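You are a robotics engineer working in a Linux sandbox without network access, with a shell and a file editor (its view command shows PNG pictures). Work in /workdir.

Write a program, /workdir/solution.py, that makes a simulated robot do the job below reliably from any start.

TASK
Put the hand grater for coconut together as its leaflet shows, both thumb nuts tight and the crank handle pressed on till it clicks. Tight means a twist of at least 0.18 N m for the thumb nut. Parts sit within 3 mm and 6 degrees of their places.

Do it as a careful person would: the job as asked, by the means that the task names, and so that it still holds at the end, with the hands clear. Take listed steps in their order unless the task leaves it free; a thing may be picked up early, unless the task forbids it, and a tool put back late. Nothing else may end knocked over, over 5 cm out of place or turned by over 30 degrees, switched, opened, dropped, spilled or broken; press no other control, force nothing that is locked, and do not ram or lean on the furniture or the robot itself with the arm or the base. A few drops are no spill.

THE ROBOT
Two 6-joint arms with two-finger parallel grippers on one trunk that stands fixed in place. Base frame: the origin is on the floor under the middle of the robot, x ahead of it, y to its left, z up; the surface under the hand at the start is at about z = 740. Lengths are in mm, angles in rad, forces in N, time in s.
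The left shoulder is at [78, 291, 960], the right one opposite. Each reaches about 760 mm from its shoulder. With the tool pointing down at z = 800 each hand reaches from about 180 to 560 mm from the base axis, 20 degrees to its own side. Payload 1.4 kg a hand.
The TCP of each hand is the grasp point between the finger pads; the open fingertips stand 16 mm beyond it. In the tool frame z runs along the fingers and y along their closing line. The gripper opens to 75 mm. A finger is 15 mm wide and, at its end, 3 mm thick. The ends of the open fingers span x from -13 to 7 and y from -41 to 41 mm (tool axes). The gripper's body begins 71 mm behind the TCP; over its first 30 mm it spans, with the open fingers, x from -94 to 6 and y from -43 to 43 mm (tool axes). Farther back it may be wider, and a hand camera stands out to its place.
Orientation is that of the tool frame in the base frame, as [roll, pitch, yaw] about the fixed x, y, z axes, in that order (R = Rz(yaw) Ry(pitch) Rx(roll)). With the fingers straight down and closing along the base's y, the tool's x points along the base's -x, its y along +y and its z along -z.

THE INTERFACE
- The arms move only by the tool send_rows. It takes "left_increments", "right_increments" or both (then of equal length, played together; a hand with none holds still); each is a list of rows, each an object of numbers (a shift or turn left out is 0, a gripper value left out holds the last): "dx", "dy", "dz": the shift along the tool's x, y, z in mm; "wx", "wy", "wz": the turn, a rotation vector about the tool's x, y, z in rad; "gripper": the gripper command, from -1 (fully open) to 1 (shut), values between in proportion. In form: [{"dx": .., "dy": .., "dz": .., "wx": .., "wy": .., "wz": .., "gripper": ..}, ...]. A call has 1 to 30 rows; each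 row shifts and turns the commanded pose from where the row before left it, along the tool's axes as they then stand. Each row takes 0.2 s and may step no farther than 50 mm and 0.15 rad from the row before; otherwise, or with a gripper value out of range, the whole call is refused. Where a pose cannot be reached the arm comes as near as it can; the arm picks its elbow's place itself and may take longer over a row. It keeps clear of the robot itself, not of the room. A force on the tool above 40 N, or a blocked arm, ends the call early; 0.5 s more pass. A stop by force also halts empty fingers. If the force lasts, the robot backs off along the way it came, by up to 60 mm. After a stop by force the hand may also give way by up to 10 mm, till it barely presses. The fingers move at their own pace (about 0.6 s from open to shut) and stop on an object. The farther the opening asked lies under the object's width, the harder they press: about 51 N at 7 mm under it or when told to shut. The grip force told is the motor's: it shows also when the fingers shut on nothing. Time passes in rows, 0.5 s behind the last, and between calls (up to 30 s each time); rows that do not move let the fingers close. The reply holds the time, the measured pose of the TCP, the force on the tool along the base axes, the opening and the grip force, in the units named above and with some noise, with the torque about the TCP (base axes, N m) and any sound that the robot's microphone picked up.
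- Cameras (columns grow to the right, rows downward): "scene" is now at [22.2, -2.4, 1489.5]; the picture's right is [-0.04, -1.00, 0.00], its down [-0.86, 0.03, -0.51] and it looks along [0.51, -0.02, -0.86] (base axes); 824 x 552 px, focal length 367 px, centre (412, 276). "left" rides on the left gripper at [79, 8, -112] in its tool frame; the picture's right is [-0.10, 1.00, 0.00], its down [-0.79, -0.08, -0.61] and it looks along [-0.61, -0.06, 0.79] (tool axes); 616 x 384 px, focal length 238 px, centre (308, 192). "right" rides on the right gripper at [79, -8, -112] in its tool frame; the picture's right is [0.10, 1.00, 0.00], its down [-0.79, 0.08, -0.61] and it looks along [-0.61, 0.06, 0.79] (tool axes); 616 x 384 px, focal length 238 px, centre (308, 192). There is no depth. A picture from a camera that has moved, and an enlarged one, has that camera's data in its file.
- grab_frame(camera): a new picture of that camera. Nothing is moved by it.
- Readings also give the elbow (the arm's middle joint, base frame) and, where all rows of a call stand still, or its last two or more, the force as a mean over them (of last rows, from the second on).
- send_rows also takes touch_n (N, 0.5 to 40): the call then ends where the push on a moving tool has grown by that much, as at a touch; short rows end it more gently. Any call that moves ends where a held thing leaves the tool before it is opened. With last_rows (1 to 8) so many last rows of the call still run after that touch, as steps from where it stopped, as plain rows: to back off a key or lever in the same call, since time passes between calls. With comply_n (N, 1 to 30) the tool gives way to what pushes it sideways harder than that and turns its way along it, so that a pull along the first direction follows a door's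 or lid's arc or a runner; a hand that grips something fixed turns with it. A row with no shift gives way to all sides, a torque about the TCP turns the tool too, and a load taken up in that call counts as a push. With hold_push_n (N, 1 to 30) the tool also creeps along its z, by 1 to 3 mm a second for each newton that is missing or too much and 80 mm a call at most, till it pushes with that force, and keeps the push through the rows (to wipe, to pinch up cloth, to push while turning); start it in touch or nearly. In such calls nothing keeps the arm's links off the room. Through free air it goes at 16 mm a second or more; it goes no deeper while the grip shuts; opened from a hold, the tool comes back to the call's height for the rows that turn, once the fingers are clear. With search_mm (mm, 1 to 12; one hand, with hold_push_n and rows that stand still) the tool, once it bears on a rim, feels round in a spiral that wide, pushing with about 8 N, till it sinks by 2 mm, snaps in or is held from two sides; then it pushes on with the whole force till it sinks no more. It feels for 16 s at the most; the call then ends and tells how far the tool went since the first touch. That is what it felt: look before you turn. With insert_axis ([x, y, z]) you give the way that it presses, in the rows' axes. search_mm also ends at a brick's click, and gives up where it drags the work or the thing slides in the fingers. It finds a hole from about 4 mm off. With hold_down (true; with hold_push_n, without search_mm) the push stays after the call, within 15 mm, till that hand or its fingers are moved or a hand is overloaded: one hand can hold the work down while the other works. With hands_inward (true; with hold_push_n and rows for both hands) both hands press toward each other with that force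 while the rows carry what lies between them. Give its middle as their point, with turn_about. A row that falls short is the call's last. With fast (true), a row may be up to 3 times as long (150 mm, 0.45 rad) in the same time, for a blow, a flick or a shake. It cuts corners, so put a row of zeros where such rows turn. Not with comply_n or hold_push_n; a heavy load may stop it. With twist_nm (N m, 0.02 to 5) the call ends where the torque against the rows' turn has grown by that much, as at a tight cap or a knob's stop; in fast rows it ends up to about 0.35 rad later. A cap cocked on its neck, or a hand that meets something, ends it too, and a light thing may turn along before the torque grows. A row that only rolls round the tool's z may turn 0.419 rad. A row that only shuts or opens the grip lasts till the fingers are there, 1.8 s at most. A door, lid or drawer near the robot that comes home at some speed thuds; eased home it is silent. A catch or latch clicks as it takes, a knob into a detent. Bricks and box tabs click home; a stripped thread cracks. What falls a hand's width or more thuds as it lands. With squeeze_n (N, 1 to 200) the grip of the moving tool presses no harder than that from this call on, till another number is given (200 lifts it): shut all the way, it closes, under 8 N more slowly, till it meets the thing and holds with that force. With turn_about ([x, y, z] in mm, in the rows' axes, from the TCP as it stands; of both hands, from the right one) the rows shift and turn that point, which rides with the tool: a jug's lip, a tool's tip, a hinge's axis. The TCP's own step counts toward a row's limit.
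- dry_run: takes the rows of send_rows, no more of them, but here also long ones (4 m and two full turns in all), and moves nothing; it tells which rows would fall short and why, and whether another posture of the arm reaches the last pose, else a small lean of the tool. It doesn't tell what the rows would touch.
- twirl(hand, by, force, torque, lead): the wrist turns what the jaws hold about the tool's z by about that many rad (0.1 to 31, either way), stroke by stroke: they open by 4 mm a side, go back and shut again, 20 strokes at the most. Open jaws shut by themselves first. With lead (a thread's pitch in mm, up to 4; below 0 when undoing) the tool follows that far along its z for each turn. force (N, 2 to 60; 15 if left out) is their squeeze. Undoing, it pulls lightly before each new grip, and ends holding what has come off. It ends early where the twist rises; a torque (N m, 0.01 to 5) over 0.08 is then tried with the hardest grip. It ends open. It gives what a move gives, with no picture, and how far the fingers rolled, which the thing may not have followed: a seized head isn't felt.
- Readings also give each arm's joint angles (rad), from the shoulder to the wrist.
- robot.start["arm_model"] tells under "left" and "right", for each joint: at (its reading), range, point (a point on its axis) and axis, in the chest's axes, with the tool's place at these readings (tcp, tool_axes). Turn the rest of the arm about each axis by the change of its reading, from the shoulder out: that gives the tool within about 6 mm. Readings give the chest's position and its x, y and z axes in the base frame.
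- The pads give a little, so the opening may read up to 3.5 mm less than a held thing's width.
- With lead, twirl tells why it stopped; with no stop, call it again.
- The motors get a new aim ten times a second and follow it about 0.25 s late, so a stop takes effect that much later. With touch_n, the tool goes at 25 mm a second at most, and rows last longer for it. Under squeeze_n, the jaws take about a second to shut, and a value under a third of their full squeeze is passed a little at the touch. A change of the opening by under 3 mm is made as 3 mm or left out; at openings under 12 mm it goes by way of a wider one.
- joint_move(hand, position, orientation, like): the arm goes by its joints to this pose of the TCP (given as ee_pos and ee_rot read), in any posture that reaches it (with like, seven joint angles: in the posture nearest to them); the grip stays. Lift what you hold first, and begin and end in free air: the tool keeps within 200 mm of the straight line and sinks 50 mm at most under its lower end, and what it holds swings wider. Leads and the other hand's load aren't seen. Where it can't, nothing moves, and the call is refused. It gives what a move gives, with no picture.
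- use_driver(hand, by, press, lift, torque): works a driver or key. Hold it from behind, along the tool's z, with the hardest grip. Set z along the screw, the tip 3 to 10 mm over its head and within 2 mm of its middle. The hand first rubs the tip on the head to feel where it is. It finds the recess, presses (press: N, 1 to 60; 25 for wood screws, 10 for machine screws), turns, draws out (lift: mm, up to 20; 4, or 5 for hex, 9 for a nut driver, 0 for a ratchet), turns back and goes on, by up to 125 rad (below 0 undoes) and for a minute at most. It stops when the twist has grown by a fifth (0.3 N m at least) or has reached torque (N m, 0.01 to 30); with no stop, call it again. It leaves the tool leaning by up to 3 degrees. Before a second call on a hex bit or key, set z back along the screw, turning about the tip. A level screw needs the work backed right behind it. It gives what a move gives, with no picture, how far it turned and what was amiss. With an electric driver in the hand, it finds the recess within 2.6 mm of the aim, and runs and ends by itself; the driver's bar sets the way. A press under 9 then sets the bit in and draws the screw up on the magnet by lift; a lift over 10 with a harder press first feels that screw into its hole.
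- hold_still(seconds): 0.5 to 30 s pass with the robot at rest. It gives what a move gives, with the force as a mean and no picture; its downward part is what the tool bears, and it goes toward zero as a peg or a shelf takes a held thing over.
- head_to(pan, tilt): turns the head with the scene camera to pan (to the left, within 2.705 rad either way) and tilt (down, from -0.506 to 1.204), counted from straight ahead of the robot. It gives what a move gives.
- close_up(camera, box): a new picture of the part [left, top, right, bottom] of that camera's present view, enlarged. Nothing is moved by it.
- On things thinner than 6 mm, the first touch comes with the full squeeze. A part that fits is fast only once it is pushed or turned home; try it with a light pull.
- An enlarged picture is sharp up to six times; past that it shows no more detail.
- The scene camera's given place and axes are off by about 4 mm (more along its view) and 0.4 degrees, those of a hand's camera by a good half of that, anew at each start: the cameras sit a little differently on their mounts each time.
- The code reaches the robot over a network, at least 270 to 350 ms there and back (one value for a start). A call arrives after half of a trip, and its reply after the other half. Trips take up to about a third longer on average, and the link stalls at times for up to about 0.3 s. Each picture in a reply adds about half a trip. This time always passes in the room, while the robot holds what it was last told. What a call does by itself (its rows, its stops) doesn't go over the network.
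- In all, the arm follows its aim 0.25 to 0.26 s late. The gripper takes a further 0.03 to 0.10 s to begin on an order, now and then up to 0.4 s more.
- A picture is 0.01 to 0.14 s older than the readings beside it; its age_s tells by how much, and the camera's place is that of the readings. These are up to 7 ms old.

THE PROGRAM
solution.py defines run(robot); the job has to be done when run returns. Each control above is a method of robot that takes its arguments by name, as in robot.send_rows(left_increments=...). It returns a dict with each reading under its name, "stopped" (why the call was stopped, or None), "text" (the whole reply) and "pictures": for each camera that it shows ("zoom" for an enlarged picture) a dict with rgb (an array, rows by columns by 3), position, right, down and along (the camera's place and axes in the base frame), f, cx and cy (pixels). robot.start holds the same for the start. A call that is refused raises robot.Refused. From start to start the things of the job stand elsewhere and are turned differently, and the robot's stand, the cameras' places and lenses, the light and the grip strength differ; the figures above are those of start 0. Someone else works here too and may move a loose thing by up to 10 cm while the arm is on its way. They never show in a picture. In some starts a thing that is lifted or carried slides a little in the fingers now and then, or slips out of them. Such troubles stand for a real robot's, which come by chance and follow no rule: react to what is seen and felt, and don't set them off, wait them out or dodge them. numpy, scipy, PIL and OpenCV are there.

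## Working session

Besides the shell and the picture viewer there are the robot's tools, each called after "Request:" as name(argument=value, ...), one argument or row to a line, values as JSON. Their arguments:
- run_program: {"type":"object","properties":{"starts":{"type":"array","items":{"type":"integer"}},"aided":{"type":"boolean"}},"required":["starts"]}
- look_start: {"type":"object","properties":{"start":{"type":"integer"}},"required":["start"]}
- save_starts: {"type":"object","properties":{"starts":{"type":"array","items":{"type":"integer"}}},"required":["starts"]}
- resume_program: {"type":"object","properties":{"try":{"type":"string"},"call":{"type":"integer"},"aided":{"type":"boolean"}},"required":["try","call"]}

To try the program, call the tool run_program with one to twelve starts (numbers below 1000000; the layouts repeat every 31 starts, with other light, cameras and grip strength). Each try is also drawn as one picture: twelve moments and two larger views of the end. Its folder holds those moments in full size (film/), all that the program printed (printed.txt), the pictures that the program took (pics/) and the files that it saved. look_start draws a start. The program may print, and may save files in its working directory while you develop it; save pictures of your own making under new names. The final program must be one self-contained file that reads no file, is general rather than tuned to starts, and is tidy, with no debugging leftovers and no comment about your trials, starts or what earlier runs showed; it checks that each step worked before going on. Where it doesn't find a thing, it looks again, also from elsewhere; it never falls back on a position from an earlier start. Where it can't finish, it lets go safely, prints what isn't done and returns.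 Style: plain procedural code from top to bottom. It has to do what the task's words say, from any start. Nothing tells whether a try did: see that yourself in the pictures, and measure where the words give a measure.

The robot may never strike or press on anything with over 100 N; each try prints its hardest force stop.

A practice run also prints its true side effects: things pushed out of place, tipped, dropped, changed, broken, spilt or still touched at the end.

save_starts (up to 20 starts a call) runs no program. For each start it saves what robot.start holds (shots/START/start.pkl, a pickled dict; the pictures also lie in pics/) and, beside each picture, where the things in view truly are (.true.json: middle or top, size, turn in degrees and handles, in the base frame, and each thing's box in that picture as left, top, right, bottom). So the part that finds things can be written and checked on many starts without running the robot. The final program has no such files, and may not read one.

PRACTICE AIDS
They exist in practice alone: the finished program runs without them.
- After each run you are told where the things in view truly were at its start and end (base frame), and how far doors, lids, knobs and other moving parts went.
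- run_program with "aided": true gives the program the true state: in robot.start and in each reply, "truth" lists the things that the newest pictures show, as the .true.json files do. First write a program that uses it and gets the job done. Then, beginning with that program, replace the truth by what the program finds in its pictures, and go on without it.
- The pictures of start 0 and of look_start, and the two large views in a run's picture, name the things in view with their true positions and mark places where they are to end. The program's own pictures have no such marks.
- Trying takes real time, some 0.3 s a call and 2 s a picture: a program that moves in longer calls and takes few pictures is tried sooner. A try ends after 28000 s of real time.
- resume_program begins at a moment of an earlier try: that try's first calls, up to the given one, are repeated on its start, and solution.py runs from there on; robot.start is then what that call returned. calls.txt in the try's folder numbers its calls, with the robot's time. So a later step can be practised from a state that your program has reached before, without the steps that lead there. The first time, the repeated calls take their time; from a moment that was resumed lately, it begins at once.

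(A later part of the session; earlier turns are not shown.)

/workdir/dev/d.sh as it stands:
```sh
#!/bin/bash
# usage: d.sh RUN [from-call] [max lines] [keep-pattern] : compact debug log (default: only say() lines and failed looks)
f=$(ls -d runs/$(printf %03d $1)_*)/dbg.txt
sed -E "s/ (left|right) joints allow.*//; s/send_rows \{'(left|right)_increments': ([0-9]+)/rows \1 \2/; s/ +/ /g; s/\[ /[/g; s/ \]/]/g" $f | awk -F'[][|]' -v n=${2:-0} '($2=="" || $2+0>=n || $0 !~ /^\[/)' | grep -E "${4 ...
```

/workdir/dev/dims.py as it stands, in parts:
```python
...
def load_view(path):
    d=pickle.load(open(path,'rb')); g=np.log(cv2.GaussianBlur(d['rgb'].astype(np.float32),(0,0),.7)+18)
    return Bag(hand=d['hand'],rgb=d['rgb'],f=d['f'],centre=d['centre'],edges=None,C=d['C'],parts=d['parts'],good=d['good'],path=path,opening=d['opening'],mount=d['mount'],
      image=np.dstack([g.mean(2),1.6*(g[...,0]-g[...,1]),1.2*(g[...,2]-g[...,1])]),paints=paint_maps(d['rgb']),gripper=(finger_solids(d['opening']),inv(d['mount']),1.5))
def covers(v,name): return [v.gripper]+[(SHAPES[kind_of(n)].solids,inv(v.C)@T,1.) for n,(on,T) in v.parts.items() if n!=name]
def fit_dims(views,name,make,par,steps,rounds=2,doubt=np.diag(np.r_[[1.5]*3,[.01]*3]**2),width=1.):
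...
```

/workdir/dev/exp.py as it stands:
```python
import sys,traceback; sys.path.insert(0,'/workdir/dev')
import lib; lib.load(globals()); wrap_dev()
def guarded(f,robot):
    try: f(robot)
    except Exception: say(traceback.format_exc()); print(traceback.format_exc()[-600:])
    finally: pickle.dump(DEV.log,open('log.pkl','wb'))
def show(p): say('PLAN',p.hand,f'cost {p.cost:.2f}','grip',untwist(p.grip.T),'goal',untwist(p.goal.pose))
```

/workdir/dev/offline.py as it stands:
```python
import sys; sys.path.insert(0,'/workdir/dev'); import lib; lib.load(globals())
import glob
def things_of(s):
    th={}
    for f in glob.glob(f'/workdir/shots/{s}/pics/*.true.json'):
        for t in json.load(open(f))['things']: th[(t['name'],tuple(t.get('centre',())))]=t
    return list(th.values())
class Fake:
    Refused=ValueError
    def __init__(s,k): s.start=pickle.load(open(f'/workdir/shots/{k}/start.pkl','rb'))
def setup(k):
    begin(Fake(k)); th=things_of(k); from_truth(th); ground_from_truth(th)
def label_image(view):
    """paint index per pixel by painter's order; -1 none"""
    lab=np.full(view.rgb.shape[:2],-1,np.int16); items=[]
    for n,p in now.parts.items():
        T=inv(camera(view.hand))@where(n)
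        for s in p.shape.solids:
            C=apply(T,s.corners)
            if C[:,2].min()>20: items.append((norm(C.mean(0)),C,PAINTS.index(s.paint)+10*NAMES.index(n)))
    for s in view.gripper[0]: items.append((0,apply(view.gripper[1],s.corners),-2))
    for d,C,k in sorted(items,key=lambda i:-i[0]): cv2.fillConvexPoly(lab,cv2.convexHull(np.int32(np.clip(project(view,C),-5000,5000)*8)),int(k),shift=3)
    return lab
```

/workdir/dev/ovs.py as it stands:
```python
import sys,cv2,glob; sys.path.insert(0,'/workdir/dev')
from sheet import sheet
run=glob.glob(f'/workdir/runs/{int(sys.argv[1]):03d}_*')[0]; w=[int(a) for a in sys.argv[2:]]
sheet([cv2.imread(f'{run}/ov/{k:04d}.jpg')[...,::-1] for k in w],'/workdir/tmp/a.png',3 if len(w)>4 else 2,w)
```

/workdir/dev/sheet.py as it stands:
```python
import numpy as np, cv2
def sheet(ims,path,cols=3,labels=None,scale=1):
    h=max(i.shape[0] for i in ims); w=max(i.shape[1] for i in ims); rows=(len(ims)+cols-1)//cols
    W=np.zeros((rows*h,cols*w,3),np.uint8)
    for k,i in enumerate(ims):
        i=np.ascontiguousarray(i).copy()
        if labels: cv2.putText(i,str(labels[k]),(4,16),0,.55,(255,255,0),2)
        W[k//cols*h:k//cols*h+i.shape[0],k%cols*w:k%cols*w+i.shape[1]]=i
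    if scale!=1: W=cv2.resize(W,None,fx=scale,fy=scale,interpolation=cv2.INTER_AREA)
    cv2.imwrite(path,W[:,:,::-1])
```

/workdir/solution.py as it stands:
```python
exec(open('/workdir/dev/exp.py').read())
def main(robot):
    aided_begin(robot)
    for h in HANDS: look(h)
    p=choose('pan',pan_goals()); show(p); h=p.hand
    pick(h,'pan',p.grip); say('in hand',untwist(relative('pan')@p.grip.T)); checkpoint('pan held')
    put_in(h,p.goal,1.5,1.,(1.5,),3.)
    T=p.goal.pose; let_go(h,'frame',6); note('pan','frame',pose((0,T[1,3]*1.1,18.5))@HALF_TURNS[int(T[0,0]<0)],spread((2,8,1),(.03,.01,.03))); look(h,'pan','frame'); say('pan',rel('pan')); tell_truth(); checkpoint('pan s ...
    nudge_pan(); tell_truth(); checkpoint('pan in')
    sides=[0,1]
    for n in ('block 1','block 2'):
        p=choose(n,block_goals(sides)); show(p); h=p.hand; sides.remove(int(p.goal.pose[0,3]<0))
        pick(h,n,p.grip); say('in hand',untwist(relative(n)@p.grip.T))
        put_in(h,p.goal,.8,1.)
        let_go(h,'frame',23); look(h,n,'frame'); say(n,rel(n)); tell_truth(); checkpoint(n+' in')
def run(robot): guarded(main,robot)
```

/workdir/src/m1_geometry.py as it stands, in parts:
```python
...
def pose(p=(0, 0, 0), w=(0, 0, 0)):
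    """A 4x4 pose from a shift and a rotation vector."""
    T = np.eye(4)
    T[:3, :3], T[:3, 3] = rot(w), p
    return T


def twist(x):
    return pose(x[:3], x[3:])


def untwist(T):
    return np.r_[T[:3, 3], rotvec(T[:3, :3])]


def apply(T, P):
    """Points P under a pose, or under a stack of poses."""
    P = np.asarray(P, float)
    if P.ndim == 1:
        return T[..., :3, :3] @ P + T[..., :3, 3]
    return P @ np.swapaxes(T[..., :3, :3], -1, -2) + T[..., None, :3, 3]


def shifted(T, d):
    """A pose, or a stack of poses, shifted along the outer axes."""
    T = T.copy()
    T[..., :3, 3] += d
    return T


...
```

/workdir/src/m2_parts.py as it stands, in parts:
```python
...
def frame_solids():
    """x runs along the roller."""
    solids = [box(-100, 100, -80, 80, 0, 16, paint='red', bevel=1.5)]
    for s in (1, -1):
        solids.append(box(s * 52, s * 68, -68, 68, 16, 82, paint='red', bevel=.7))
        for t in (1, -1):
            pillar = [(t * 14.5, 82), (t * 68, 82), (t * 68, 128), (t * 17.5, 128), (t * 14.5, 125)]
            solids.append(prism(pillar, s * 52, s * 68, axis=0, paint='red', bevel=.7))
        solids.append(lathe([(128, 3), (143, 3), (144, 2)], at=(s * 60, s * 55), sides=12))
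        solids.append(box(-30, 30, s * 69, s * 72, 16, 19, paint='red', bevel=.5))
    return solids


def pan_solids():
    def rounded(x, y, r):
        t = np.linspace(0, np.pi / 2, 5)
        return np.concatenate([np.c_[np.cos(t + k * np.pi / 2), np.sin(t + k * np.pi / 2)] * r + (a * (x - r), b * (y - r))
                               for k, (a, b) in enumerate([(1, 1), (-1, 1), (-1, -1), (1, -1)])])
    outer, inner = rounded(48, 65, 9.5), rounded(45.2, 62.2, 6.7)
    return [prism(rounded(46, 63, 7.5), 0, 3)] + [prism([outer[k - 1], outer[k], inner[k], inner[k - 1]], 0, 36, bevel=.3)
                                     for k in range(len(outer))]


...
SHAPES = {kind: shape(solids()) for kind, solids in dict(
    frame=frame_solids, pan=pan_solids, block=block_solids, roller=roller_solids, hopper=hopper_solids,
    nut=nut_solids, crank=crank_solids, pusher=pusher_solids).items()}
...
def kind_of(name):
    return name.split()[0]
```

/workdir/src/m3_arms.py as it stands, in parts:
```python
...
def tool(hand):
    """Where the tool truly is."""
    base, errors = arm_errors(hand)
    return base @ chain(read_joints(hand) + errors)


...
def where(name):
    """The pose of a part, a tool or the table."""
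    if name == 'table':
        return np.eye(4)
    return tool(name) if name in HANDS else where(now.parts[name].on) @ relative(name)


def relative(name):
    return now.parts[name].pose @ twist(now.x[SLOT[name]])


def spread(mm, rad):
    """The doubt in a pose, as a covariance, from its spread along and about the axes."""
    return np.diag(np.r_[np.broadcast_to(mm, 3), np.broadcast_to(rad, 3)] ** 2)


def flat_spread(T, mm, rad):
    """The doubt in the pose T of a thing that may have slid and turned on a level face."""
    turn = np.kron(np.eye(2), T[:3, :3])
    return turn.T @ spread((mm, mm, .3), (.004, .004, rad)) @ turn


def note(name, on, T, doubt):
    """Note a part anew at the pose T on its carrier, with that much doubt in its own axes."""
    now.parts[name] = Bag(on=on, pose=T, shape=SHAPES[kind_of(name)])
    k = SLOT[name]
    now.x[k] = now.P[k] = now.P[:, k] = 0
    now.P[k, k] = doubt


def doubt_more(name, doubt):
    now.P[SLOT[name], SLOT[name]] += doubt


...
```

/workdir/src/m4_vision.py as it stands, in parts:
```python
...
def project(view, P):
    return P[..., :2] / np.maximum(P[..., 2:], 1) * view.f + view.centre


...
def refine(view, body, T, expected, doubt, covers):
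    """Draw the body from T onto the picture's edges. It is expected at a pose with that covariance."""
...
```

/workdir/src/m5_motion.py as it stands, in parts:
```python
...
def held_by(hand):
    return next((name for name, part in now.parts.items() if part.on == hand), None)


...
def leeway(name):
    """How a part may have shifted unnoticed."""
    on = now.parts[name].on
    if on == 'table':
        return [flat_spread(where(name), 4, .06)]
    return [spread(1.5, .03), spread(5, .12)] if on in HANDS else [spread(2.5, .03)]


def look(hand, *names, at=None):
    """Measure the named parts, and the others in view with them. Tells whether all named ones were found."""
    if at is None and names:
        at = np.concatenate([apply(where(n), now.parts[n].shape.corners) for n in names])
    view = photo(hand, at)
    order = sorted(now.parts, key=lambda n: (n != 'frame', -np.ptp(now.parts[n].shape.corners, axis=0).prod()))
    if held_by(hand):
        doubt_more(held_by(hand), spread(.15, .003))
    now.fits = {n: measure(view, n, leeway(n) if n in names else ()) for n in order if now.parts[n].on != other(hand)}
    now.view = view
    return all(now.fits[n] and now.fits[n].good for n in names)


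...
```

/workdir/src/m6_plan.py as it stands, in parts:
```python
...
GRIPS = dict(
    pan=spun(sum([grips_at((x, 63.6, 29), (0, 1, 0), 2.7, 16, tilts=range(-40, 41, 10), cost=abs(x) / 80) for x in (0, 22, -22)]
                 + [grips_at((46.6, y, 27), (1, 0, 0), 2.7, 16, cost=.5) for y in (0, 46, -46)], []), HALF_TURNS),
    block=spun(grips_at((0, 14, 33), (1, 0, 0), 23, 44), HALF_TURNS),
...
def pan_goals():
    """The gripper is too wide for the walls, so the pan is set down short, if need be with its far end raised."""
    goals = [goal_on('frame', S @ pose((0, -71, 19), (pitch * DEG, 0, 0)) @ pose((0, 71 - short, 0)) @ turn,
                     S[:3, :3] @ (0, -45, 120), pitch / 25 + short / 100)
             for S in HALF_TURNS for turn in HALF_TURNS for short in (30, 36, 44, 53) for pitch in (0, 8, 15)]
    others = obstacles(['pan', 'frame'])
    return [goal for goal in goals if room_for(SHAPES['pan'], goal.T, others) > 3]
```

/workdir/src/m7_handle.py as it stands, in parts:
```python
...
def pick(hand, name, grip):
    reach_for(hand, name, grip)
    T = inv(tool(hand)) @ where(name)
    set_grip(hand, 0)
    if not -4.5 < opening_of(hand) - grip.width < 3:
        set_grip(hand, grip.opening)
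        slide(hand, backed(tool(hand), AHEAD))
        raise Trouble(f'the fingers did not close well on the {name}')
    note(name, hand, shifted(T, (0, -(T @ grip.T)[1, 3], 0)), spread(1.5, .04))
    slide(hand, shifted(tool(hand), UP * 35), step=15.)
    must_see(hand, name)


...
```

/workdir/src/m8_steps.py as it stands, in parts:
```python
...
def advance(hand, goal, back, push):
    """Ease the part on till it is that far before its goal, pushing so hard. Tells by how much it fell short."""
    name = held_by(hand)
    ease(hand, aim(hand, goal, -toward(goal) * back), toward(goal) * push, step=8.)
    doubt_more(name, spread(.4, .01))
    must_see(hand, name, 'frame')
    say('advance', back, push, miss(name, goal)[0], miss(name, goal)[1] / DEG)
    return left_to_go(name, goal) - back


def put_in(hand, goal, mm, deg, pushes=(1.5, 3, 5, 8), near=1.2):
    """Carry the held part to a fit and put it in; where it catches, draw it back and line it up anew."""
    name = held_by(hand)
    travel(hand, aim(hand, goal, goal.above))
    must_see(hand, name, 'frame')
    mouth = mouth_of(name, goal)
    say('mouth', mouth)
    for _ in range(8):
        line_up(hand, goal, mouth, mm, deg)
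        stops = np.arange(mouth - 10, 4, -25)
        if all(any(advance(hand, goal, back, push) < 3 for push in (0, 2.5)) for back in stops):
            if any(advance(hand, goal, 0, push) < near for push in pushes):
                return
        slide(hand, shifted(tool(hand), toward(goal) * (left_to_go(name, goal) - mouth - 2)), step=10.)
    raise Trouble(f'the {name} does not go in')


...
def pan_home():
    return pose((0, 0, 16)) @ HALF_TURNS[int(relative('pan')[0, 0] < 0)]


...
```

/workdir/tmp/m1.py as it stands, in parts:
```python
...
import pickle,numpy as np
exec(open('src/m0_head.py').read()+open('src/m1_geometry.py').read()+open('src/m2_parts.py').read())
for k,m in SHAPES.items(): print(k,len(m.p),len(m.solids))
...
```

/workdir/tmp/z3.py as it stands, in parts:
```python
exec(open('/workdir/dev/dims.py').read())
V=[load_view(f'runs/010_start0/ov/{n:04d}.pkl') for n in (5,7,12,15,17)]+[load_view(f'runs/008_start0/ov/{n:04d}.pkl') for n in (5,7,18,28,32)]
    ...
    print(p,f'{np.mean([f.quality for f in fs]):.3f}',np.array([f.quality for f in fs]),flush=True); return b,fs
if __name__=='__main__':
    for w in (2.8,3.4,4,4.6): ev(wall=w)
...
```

View /workdir/tmp/a.png

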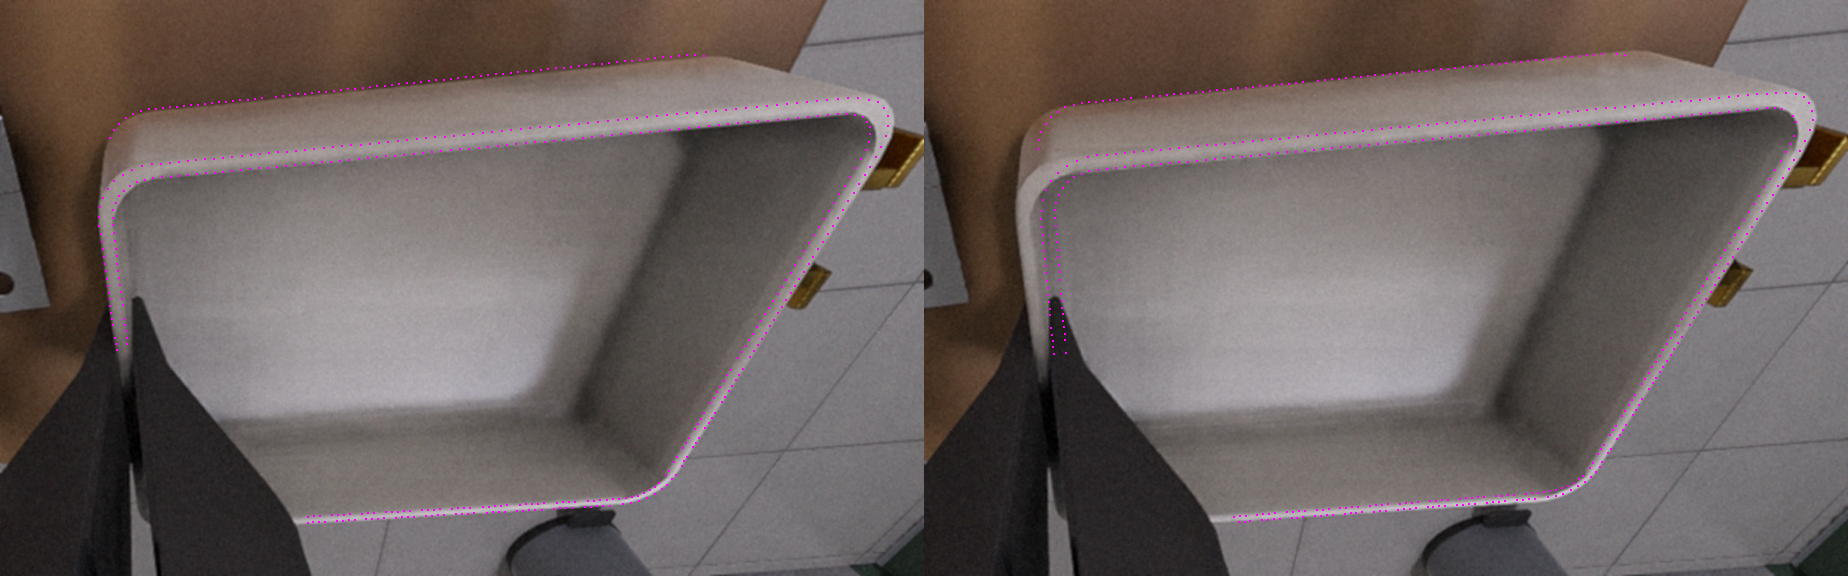

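```bash
cd /workdir; python - <<'E'
p='src/m2_parts.py'; s=open(p).read()
s=s.replace("rounded(45.2, 62.2, 6.7)","rounded(45.4, 62.4, 6.9)").replace("inner[k - 1]], 0, 36, bevel=.3)","inner[k - 1]], 1.6, 36, bevel=.15)").replace("rounded(46, 63, 7.5), 0, 3)","rounded(45.8, 62.8, 7.3), 0, 2.6)")
open(p,'w').write(s)
p='src/m3_arms.py'; s=open(p).read()
s=s.replace('''def flat_spread(T, mm, rad):
    """The doubt in the pose T of a thing that may have slid and turned on a level face."""
    turn = np.kron(np.eye(2), T[:3, :3])
    return turn.T @ spread((mm, mm, .3), (.004, .004, rad)) @ turn
''','''def seen_from(T, doubt):
    """A doubt in the axes of the pose T."""
    back = inv(T)
    change = np.kron(np.eye(2), back[:3, :3])
    change[:3, 3:] = np.cross(back[:3, 3], back[:3, :3].T).T
    return change @ doubt @ change.T


def flat_spread(T, mm, rad):
    """The doubt in the pose T of a thing that may have slid and turned on a level face."""
    return seen_from(shifted(T, -T[:3, 3]), spread((mm, mm, .3), (.004, .004, rad)))


def grip_spread(T, mm, rad):
    """The doubt in the pose T, in a tool's axes, of a thing that may have slid and turned between the pads."""
    return seen_from(T, spread((mm, .1 + mm / 8, mm), (rad / 4, rad, rad / 4)))
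''')
open(p,'w').write(s)
p='src/m5_motion.py'; s=open(p).read()
s=s.replace("return [spread(1.5, .03), spread(5, .12)] if on in HANDS else [spread(2.5, .03)]","return [grip_spread(relative(name), 1.5, .04), grip_spread(relative(name), 5, .15)] if on in HANDS else [spread(2.5, .03)]")
s=s.replace("doubt_more(held_by(hand), spread(.15, .003))","doubt_more(held_by(hand), grip_spread(relative(held_by(hand)), .15, .004))")
open(p,'w').write(s)
p='src/m7_handle.py'; s=open(p).read()
s=s.replace("    T = inv(tool(hand)) @ where(name)\n","    T = twist(untwist(inv(tool(hand)) @ where(name) @ grip.T) * (1, 0, 1, 0, 1, 0)) @ inv(grip.T)\n")
s=s.replace("note(name, hand, shifted(T, (0, -(T @ grip.T)[1, 3], 0)), spread(1.5, .04))","note(name, hand, T, grip_spread(T, 1.5, .035))")
open(p,'w').write(s)
p='src/m8_steps.py'; s=open(p).read()
s=s.replace("doubt_more(name, spread(.4, .01))","doubt_more(name, grip_spread(relative(name), .3, .012))")
s=s.replace("for _ in range(8):\n        line_up","for _ in range(5):\n        line_up")
open(p,'w').write(s)
p='src/m6_plan.py'; s=open(p).read()
s=s.replace("(x, 63.6, 29), (0, 1, 0), 2.7","(x, 63.7, 29), (0, 1, 0), 2.6").replace("(46.6, y, 27), (1, 0, 0), 2.7","(46.7, y, 27), (1, 0, 0), 2.6")
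open(p,'w').write(s)
E
python - <<'E'
exec(open('/workdir/dev/offline.py').read())
T=pose((10,60,-20),(.3,1,-.5)); d=np.array([1,2,3,.01,.02,-.03])*1e-3
e=untwist(inv(T)@twist(d)@T); print(np.allclose(seen_from(T,np.outer(d,d)),np.outer(e,e),rtol=1e-2,atol=1e-13))
E
```

```text
True
```

Request:
run_program(
  starts=[0],
  aided=true,
)

```text
start 0: the program ran to its end; ended at 144 s after 84 calls; force stops 0; side effects: grater pan is still touched; picture: runs/012_start0/film.png
truly, at the start (base frame, mm): grater frame middle [530.0, -22.0, 812.0], turned 92.0 degrees; catch pan middle [368.0, 225.0, 758.0], turned -90.0 degrees; bearing block middle [275.0, 215.0, 762.0], turned -5.0 degrees; bearing block middle [325.0, 140.0, 762.0], turned 84.0 degrees; pinned roller middle [394.0, 20.0, 763.0], turned -180.0 degrees; feed hopper middle [523.0, 172.0, 765.0], turned -88.0 degrees; wooden pusher middle [318.0, -29.0, 781.0], turned 83.0 degrees; crank handle middle [378.0, -194.0, 753.0], turned 6.0 degrees; thumb nut middle [497.0, -184.0, 754.0], turned -178.0 degrees; thumb nut middle [604.0, -231.0, 754.0], turned -161.0 degrees; flour box middle [363.0, -460.0, 760.0], turned 0.0 degrees; coconut milk brick middle [343.0, -370.0, 758.0], turned 2.0 degrees; brown carton left bottom flap middle [343.0, -615.0, 749.0], turned to 0.0 degrees (shut 90.0, open 0.0); pandan paste box middle [438.0, -365.0, 757.0], turned -87.0 degrees; brown carton front bottom flap middle [339.0, -650.0, 742.0], turned to 0.0 degrees (shut 90.0, open 0.0); brown carton left wall middle [433.0, -615.0, 749.0], turned to 2.0 degrees (shut 90.0, open 0.0)
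truly, at the end (base frame, mm): grater frame middle [530.0, -22.0, 812.0], turned 92.0 degrees; catch pan middle [450.0, -28.0, 882.0], turned 93.0 degrees; bearing block middle [275.0, 215.0, 762.0], turned -5.0 degrees; bearing block middle [325.0, 140.0, 762.0], turned 84.0 degrees; pinned roller middle [394.0, 20.0, 763.0], turned -180.0 degrees; feed hopper middle [523.0, 172.0, 765.0], turned -88.0 degrees; wooden pusher middle [318.0, -29.0, 781.0], turned 83.0 degrees; crank handle middle [378.0, -194.0, 753.0], turned 6.0 degrees; thumb nut middle [497.0, -184.0, 754.0], turned -178.0 degrees; thumb nut middle [604.0, -231.0, 754.0], turned -161.0 degrees; flour box middle [363.0, -460.0, 760.0], turned 0.0 degrees; coconut milk brick middle [343.0, -370.0, 758.0], turned 2.0 degrees; brown carton left bottom flap middle [343.0, -615.0, 749.0], turned to 0.0 degrees (shut 90.0, open 0.0); brown carton front bottom flap middle [339.0, -650.0, 742.0], turned to 0.0 degrees (shut 90.0, open 0.0); pandan paste box middle [438.0, -365.0, 757.0], turned -87.0 degrees; grater leaflet middle [755.0, -37.0, 873.0], turned -87.0 degrees
truly, parts that move: brown carton left bottom flap turns from 90 (shut) to 0 (open) degrees: 0 at the start, 0 to 0 on the way, 0 at the end; brown carton front bottom flap turns from 90 (shut) to 0 (open) degrees: 0 at the start, 0 to 0 on the way, 0 at the end; brown carton left wall turns from 90 (shut) to 0 (open) degrees: 2 at the start, 2 to 2 on the way, 2 at the end
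Traceback (most recent call last):
  File "<string>", line 4, in guarded
  File "solution.py", line 7, in main
    put_in(h,p.goal,1.5,1.,(1.5,),3.)
    ~~~~~~^^^^^^^^^^^^^^^^^^^^^^^^^^^
  File "/workdir/src/m8_steps.py", line 55, in put_in
    raise Trouble(f'the {name} does not go in')
<run_path>.Trouble: the pan does not go in
```

```bash
cd /workdir; dev/d.sh 12 0 70
```

```text
[2|0] PLAN left cost 1.40 grip [2. 63.7 29. 3.14 0. 0.] goal [0. 37.19 28.06 -0.26 0. -0.]
[12|17] in hand [0.43 0.07 -0.06 0.01 -0.01 0.01]
[12|17] CHECKPOINT 12 pan held
[15|26] mouth 107.16005617976296
[17|29] line up [-3.26 41.52 97.77] [0.6 -0.14 -0.27]
[19|32] line up [-0.9 38.75 98.27] [0.21 -0.04 0.18]
[21|34] line up [-0.24 39.23 100.51] [0.12 -0.08 0.09]
[23|37] advance 97.16005617976296 0 [-0.08 34.03 91.23] [-0.06 0.08 0.1]
[25|41] advance 72.16005617976296 0 [0.37 26.35 66.85] [0.24 -0.11 0.1]
[27|44] advance 47.16005617976296 0 [-0.1 15.98 45.18] [0.01 0.08 0.09]
[29|47] advance 22.16005617976296 0 [-1. 8.15 22.24] [0.06 -0.08 0.11]
[31|51] advance 0 1.5 [-2.44 1.39 4.52] [-0.28 0.13 -0.09]
[34|57] line up [-1.08 37.4 102.22] [-0.28 0.05 0.06]
[36|60] advance 97.16005617976296 0 [-0.26 35.21 90.75] [0.11 -0.14 0.13]
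[38|63] advance 72.16005617976296 0 [-0.81 27.01 68.48] [-0.04 0.21 0.18]
[40|66] advance 47.16005617976296 0 [1.08 18. 43.78] [0.19 -0.22 0.18]
[42|70] advance 22.16005617976296 0 [0.34 8.06 22.16] [-0.05 -0.03 0.19]
[44|73] advance 0 1.5 [-2.54 0.33 4.81] [-0.49 0.29 -0.06]
[47|79] line up [-0.06 38.84 101.54] [0.17 -0.02 0.07]
[49|82] advance 97.16005617976296 0 [-1.01 35.29 90.12] [0.25 -0.05 -0.03]
[51|85] advance 72.16005617976296 0 [0.26 26.11 64.02] [0.29 0.18 0.12]
[53|89] advance 47.16005617976296 0 [-0.65 15.87 43.16] [-0.19 -0.09 0.22]
[55|92] advance 22.16005617976296 0 [-0.69 8.2 20.08] [-0.03 -0.02 0.15]
[57|95] advance 0 1.5 [-2.71 1.65 4.42] [-0.32 0.23 -0.19]
[60|101] line up [-0.36 37.67 100.54] [-0.21 -0.19 0.11]
[62|104] advance 97.16005617976296 0 [-0.09 34.64 90.37] [0.03 -0.11 0.14]
[64|108] advance 72.16005617976296 0 [-0.85 26.22 66.99] [-0.03 0.05 0.19]
[66|111] advance 47.16005617976296 0 [-0.83 17.22 43.69] [0.04 -0.04 0.18]
[68|114] advance 22.16005617976296 0 [-0.65 10.31 16.4] [0.33 -0. -0.19]
[70|118] advance 0 1.5 [-3.02 0.39 4.92] [-0.49 0.24 -0.17]
[73|124] line up [0.36 38.39 100.33] [0.01 -0.21 0.09]
[75|126] advance 97.16005617976296 0 [-1.28 34.79 90.66] [-0.28 0.04 0.06]
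[77|130] advance 72.16005617976296 0 [-1.01 27.25 67.07] [-0.26 0.16 -0.01]
[79|133] advance 47.16005617976296 0 [-1.38 17.26 42.92] [0.05 0.11 -0.13]
[81|136] advance 22.16005617976296 0 [-1.51 8.38 20.96] [0. 0.04 0.07]
[83|140] advance 0 1.5 [-3.42 1.03 4.76] [-0.56 0.34 -0.06]
[84|144] Traceback (most recent call last):
 File "<string>", line 4, in guarded
 File "solution.py", line 7, in main
 put_in(h,p.goal,1.5,1.,(1.5,),3.)
 ~~~~~~^^^^^^^^^^^^^^^^^^^^^^^^^^^
 File "/workdir/src/m8_steps.py", line 55, in put_in
 raise Trouble(f'the {name} does not go in')
<run_path>.Trouble: the pan does not go in
```

```bash
cd /workdir; cat > tmp/z7.py <<'E'
exec(open('/workdir/dev/dims.py').read())
ims=[]
def rect(v,name,o,a,b,ra,rb,s=12):
    T=inv(v.C)@v.parts[name][1]; T=refine(v,SHAPES[kind_of(name)],T,T,spread(1.5,.01),covers(v,name)).T
    A,B=np.meshgrid(np.arange(ra[0],ra[1],1/s),np.arange(rb[1],rb[0],-1/s))
    u=project(v,apply(T,np.array(o)+A[...,None]*a+B[...,None]*b)); im=cv2.remap(v.rgb,np.float32(u),None,cv2.INTER_CUBIC)
    im=np.uint8(255*np.clip(im/np.percentile(im,98),0,1)**.8).copy()
    for k in range(int(ra[0]),int(ra[1]),5): cv2.line(im,(int((k-ra[0])*s),0),(int((k-ra[0])*s),8),(0,255,255)); cv2.putText(im,str(k),(int((k-ra[0])*s),20),0,.35,(0,255,255))
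    for k in range(int(rb[0]),int(rb[1]),5): cv2.line(im,(0,int((rb[1]-k)*s)),(8,int((rb[1]-k)*s)),(0,255,255)); cv2.putText(im,str(k),(10,int((rb[1]-k)*s)),0,.35,(0,255,255))
    for k in range(int(ra[0]),int(ra[1]),5):
        for l in range(int(rb[0]),int(rb[1]),5): cv2.circle(im,(int((k-ra[0])*s),int((rb[1]-l)*s)),1,(0,255,255))
    print(inv(T)[:3,3]); return im
if __name__=='__main__':
  for r,n in (('008',44),('008',48),('012',17),('012',25)):
    v=load_view(f'runs/{r}_start0/ov/{n:04d}.pkl'); x=-30 if r=='008' else 30
    ims.append(rect(v,'frame',(x,0,0),np.array([0,1,0]),np.array([0,0,1]),(55,90),(0,35)))
  for r,n in (('008',44),('008',48),('012',17),('012',25)):
    v=load_view(f'runs/{r}_start0/ov/{n:04d}.pkl'); x=-45 if r=='008' else 10
    ims.append(rect(v,'frame',(0,0,16),np.array([0,1,0]),np.array([1,0,0]),(55,90),(x,x+35)))
  sheet(ims,'tmp/a.png',4)
E
python tmp/z7.py
```

```text
[-110.34  108.14  127.13]
[-119.98  125.18  156.44]
[ 77.83 170.4  247.46]
[ 80.94 155.92 215.44]
[-110.34  108.14  127.13]
[-119.98  125.18  156.44]
[ 77.83 170.4  247.46]
[ 80.94 155.92 215.44]
```

View /workdir/tmp/a.png

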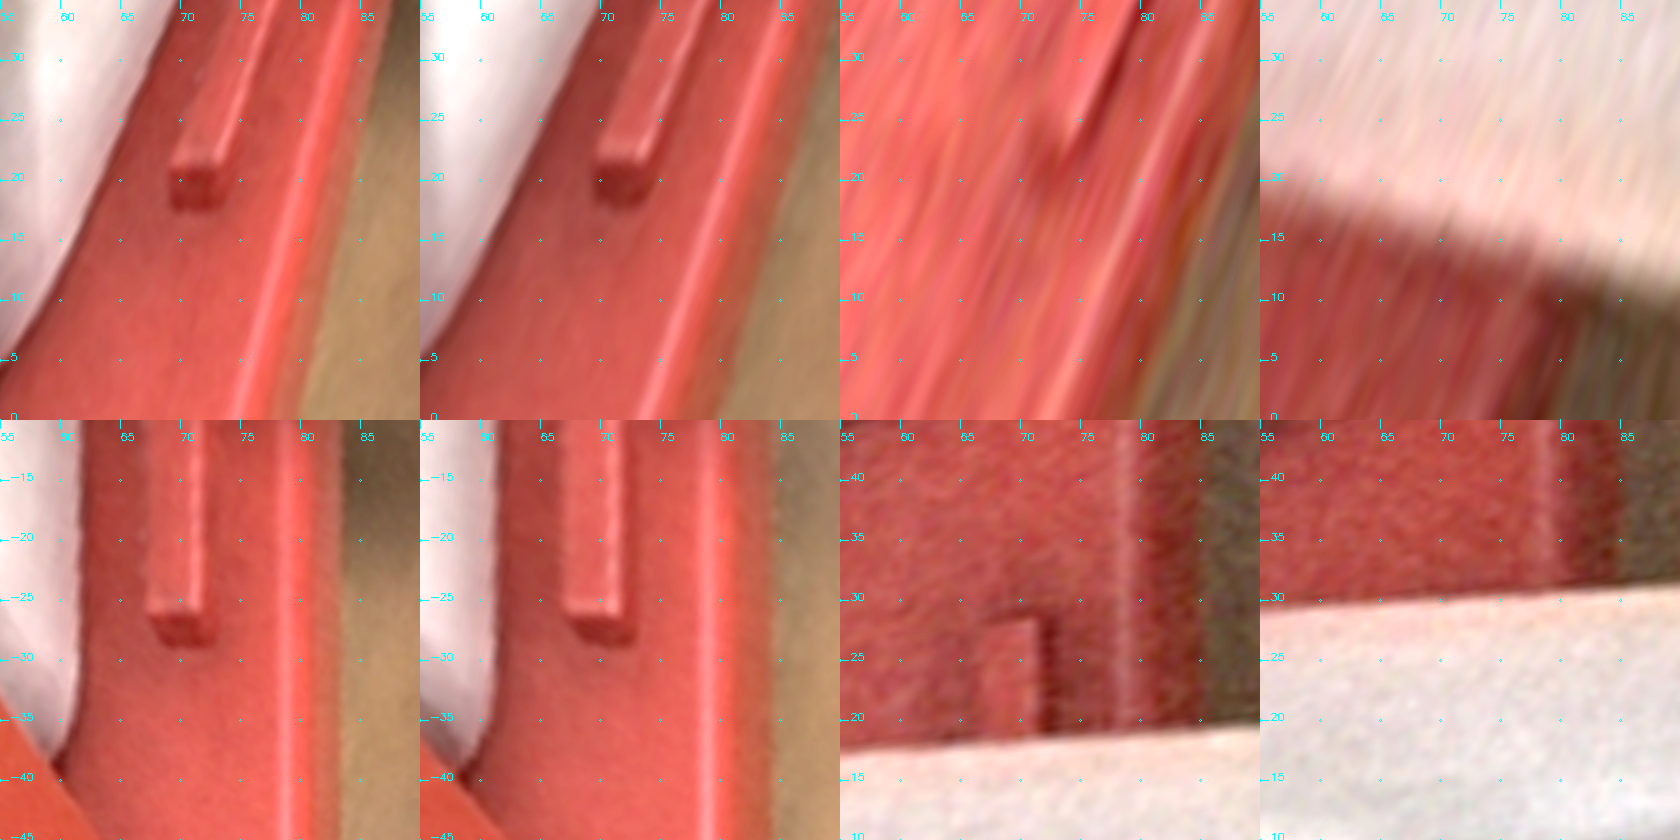

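```bash
cd /workdir; sed -i 's/box(-100, 100, -80, 80, 0, 16, paint=.red., bevel=1.5)/box(-100, 100, -80, 80, 0, 18, paint="red", bevel=3.)/; s/-68, 68, 16, 82,/-68, 68, 18, 82,/; s/s \* 69, s \* 72, 16, 19,/s * 69, s * 73, 18, 22,/' src/m2_parts.py; sed -i "s/\"red\"/'red'/" src/m2_parts.py; sed -i 's/pose((0, -71, 19), (pitch/pose((0, -72, 22.5), (pitch/; s/pose((0, 71 - short, 0))/pose((0, 72 - short, 0))/' src/m6_plan.py; sed -i 's/pose((0, 0, 16)) @ HALF/pose((0, 0, 18)) @ HALF/' src/m8_steps.py
cat > tmp/z2.py <<'E'
exec(open('/workdir/dev/dims.py').read())
V=[load_view(f'runs/008_start0/ov/{n:04d}.pkl') for n in (18,20,24,32,40,44,48,110)]+[load_view(f'runs/012_start0/ov/{n:04d}.pkl') for n in (1,2,15,25,29)]
rest=SHAPES['frame'].solids[1:]
def make(base,bev,X,Y,low): return [box(-X, X, -Y, Y, low, base, paint='red', bevel=bev)]+rest
r=np.array
par,Ts=fit_dims(V,'frame',make,dict(base=18,bev=3,X=100,Y=80,low=0),dict(bev=r([-2,-1,0,1,2.]),base=r([-1,0,1.]),Y=r([-.5,0,.5])),rounds=1)
E
python tmp/z2.py
sed -i 's/put_in(h,p.goal,1.5,1.,(1.5,),3.)/put_in(h,p.goal,1.5,1.,(1.,),4.)/; s/1.1,18.5/1.1,20/' solution.py
sed -i "s/^    for h in HANDS: look(h)$/    for h in HANDS: look(h)/" solution.py
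```

```text
bev ['1.0:0.677', '2.0:0.693', '3.0:0.705', '4.0:0.706', '5.0:0.697']
base ['17.0:0.709', '18.0:0.706', '19.0:0.679']
Y ['79.5:0.682', '80.0:0.709', '80.5:0.684']
```

Request:
run_program(
  starts=[0],
  aided=true,
)

```text
start 0: the program ran to its end; ended at 155 s after 92 calls; force stops 0; side effects: none; picture: runs/013_start0/film.png
truly, at the start (base frame, mm): grater frame middle [530.0, -22.0, 812.0], turned 92.0 degrees; catch pan middle [368.0, 225.0, 758.0], turned -90.0 degrees; bearing block middle [275.0, 215.0, 762.0], turned -5.0 degrees; bearing block middle [325.0, 140.0, 762.0], turned 84.0 degrees; pinned roller middle [394.0, 20.0, 763.0], turned -180.0 degrees; feed hopper middle [523.0, 172.0, 765.0], turned -88.0 degrees; wooden pusher middle [318.0, -29.0, 781.0], turned 83.0 degrees; crank handle middle [378.0, -194.0, 753.0], turned 6.0 degrees; thumb nut middle [497.0, -184.0, 754.0], turned -178.0 degrees; thumb nut middle [604.0, -231.0, 754.0], turned -161.0 degrees; flour box middle [363.0, -460.0, 760.0], turned 0.0 degrees; coconut milk brick middle [343.0, -370.0, 758.0], turned 2.0 degrees; brown carton left bottom flap middle [343.0, -615.0, 749.0], turned to 0.0 degrees (shut 90.0, open 0.0); pandan paste box middle [438.0, -365.0, 757.0], turned -87.0 degrees; brown carton front bottom flap middle [339.0, -650.0, 742.0], turned to 0.0 degrees (shut 90.0, open 0.0); brown carton left wall middle [433.0, -615.0, 749.0], turned to 2.0 degrees (shut 90.0, open 0.0)
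truly, at the end (base frame, mm): grater frame middle [530.0, -22.0, 812.0], turned 92.0 degrees; catch pan middle [529.0, -25.0, 776.0], turned 93.0 degrees; bearing block middle [532.0, -82.0, 844.0], turned -88.0 degrees; bearing block middle [325.0, 140.0, 762.0], turned 84.0 degrees; pinned roller middle [394.0, 20.0, 763.0], turned -180.0 degrees; feed hopper middle [523.0, 172.0, 765.0], turned -88.0 degrees; wooden pusher middle [318.0, -29.0, 781.0], turned 83.0 degrees; crank handle middle [378.0, -194.0, 753.0], turned 6.0 degrees; thumb nut middle [497.0, -184.0, 754.0], turned -178.0 degrees; thumb nut middle [604.0, -231.0, 754.0], turned -161.0 degrees; grater leaflet middle [755.0, -37.0, 873.0], turned -87.0 degrees; shipping label middle [553.0, -360.0, 815.0], turned -90.0 degrees; label feeder middle [579.0, -360.0, 777.0], turned -90.0 degrees; pandan paste box middle [438.0, -365.0, 757.0], turned -87.0 degrees; coconut milk brick middle [343.0, -370.0, 758.0], turned 2.0 degrees
truly, parts that move: brown carton left bottom flap turns from 90 (shut) to 0 (open) degrees: 0 at the start, 0 to 0 on the way, 0 at the end; brown carton front bottom flap turns from 90 (shut) to 0 (open) degrees: 0 at the start, 0 to 0 on the way, 0 at the end; brown carton left wall turns from 90 (shut) to 0 (open) degrees: 2 at the start, 2 to 2 on the way, 2 at the end
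Traceback (most recent call last):
  File "<string>", line 4, in guarded
  File "solution.py", line 12, in main
    p=choose(n,block_goals(sides)); show(p); h=p.hand; sides.remove(int(p.goal.pose[0,3]<0))
                                    ~~~~^^^
  File "<string>", line 7, in show
AttributeError: 'NoneType' object has no attribute 'hand'
```

```bash
cd /workdir; dev/d.sh 13 20 70
```

```text
[21|34] advance 94.16005617976296 0 [-0.57 34.23 87.04] [0.24 -0.02 -0.05]
[23|38] advance 69.16005617976296 0 [-2.25 23.71 65.93] [-0.11 0.36 0.24]
[25|41] advance 44.16005617976296 0 [-0.77 15.02 41.87] [0.03 0. 0.08]
[27|44] advance 19.16005617976296 0 [-0.72 6.43 17.46] [0.14 0.24 0.35]
[29|47] advance 0 1.0 [-1.57 0.16 0.2] [-0.1 0.2 0.1]
[33|52] pan [-3.07 39.71 21.71 2.26 -0.04 -0.45]
[33|52] TRUTH frame [530.0, -22.0, 812.0] 92.0 | pan [-2.67 38.12 39.] y0 t3
[33|52] CHECKPOINT 33 pan set
[33|52] nudge right 1.0851165832104595 [0. 8.57 20.04 1.98 1.98 -0.44]
[39|72] pan [-2.91 38.79 21.99 1.71 -0.04 -0.38] lead [0. 0. 0.] tip [-0.1 12.43 20.43]
[41|75] pan [0.9 20.15 21.38 1.72 -0.7 0.96] lead [24.83 2.92 -0.01] tip [0.62 11.44 22.18]
[43|78] pan [-2.54 10.5 21.64 1.91 -0.28 -0.07] lead [45. 2.83 0.01] tip [3.03 1.79 18.56]
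[45|81] pan [-0.85 5.24 21.82 1.88 -1.25 1.05] lead [55.4 5.78 0.03] tip [2.48 1.57 18.57]
[47|84] pan [2.2 -4.52 19.55 -2.31 -1.95 1.36] lead [60.6 6.84 0.04] tip [-0.08 7.37 21.34]
[49|87] pan [2.14 -4.95 19.38 -2.46 -1.86 1.42] lead [56.17 4.46 0.03] tip [-0.14 7.97 21.45]
[51|90] pan [2.13 -5.14 19.54 -2.57 -1.81 1.56] lead [51.31 2.14 0.03] tip [-0.37 8.26 21.41]
[53|93] pan [2.07 -5.34 19.48 -2.65 -1.79 1.63] lead [46.26 -0.2 0.02] tip [-0.58 8.85 21.48]
[55|96] pan [1.96 -5.33 19.18 -2.8 -1.76 2.06] lead [41.01 -2.47 0.01] tip [-0.97 9.16 21.27]
[57|100] pan [-3.01 -1.14 20.4 -3.23 -1.43 2.54] lead [35.75 -4.64 -0.] tip [-0.93 9.85 20.13]
[59|102] pan [-2.66 -0.76 21.16 -3.64 -1.55 2.8] lead [34.49 -1.67 -0.] tip [-1.15 9.92 19.49]
[61|105] pan [-2.81 -0.9 21.28 -3.77 -1.65 2.94] lead [33.63 0.96 -0.01] tip [-0.85 10.06 19.32]
[66|113] pan [-2.6 0.69 22.17 -3.42 -2.14 2.39]
[67|115] TRUTH frame [530.0, -22.0, 812.0] 92.0 | pan [-2.96 1.1 36.] y1 t0
[67|115] CHECKPOINT 67 pan in
[67|115] PLAN right cost 0.78 grip [-0. -15.73 32. -1.93 1.93 0.52] goal [-60. 0. 82. 0. 0. 3.14]
[76|129] in hand [3.14 0.14 -0.11 -0. 0.02 0.01]
[78|135] mouth 50.0
[80|138] line up [-1.49 2.42 46.31] [0.82 0.17 -0.11]
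[82|140] line up [-0.21 -0.67 47.84] [0.01 0.24 0.08]
[84|143] advance 40.0 0 [0.56 -0.07 41.54] [-0.21 -0.18 -0.07]
[86|147] advance 15.0 0 [0.23 -0.34 15.19] [-0.24 -0.13 0.39]
[88|150] advance 0 1.5 [0.31 -0.22 0.03] [0.19 -0.33 0.22]
[92|154] block 1 [-59.79 -0.23 81.49 -1.2 -1.21 179.23]
[92|154] TRUTH frame [530.0, -22.0, 812.0] 92.0 | pan [-2.96 1.1 36.] y1 t0 | block [-60.03 0.1 104.] y-180 t0
[92|154] CHECKPOINT 92 block 1 in
[92|154] Traceback (most recent call last):
 File "<string>", line 4, in guarded
 File "solution.py", line 12, in main
 p=choose(n,block_goals(sides)); show(p); h=p.hand; sides.remove(int(p.goal.pose[0,3]<0))
 ~~~~^^^
 File "<string>", line 7, in show
AttributeError: 'NoneType' object has no attribute 'hand'
```

```bash
cd /workdir; dev/d.sh 13 36 6 'look'; python dev/ovs.py 13 36 41 57 66
```

```text
[36|65] look right ('pan', 'frame') ok=True f=352 2.1s corr 7.9mm 0.68deg fra 327/70/69/1.3 hop 278/71/98/1.8 pan 319/64/99/3.4 rol 97/75/86/1.5 nut1 48/71/65/1.2 nut2 53/77/58/1.0
[38|68] look right ('pan', 'frame') ok=True f=343 1.4s corr 2.0mm 0.20deg fra 275/79/80/1.9 hop 173/79/80/0.7 pan 343/62/98/2.3 rol 54/69/74/0.7 nut2 30/77/27/0.9
[41|75] look right ('pan', 'frame') ok=True f=238 1.6s corr 2.4mm 0.29deg fra 402/68/85/3.0 hop 288/69/92/3.1 pan 280/72/99/1.7 rol 59/64/76/1.1 nut1 52/71/62/1.1 nut2 52/78/54/1.4
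[43|78] look right ('pan', 'frame') ok=True f=238 2.0s corr 0.9mm 0.10deg fra 495/65/99/2.5 hop 193/76/87/3.3 pan 304/59/57/1.7 nut1 18/81/33/0.5 nut2 53/75/53/1.6
[45|81] look right ('pan', 'frame') ok=True f=238 1.7s corr 0.8mm 0.21deg fra 450/68/99/1.7 hop 162/77/82/0.7 pan 307/61/46/1.9 nut2 30/73/73/1.0
[47|84] look right ('pan', 'frame') ok=True f=238 2.3s corr 0.6mm 0.07deg fra 446/67/99/0.8 hop 144/77/83/0.7 pan 290/65/80/3.4
```

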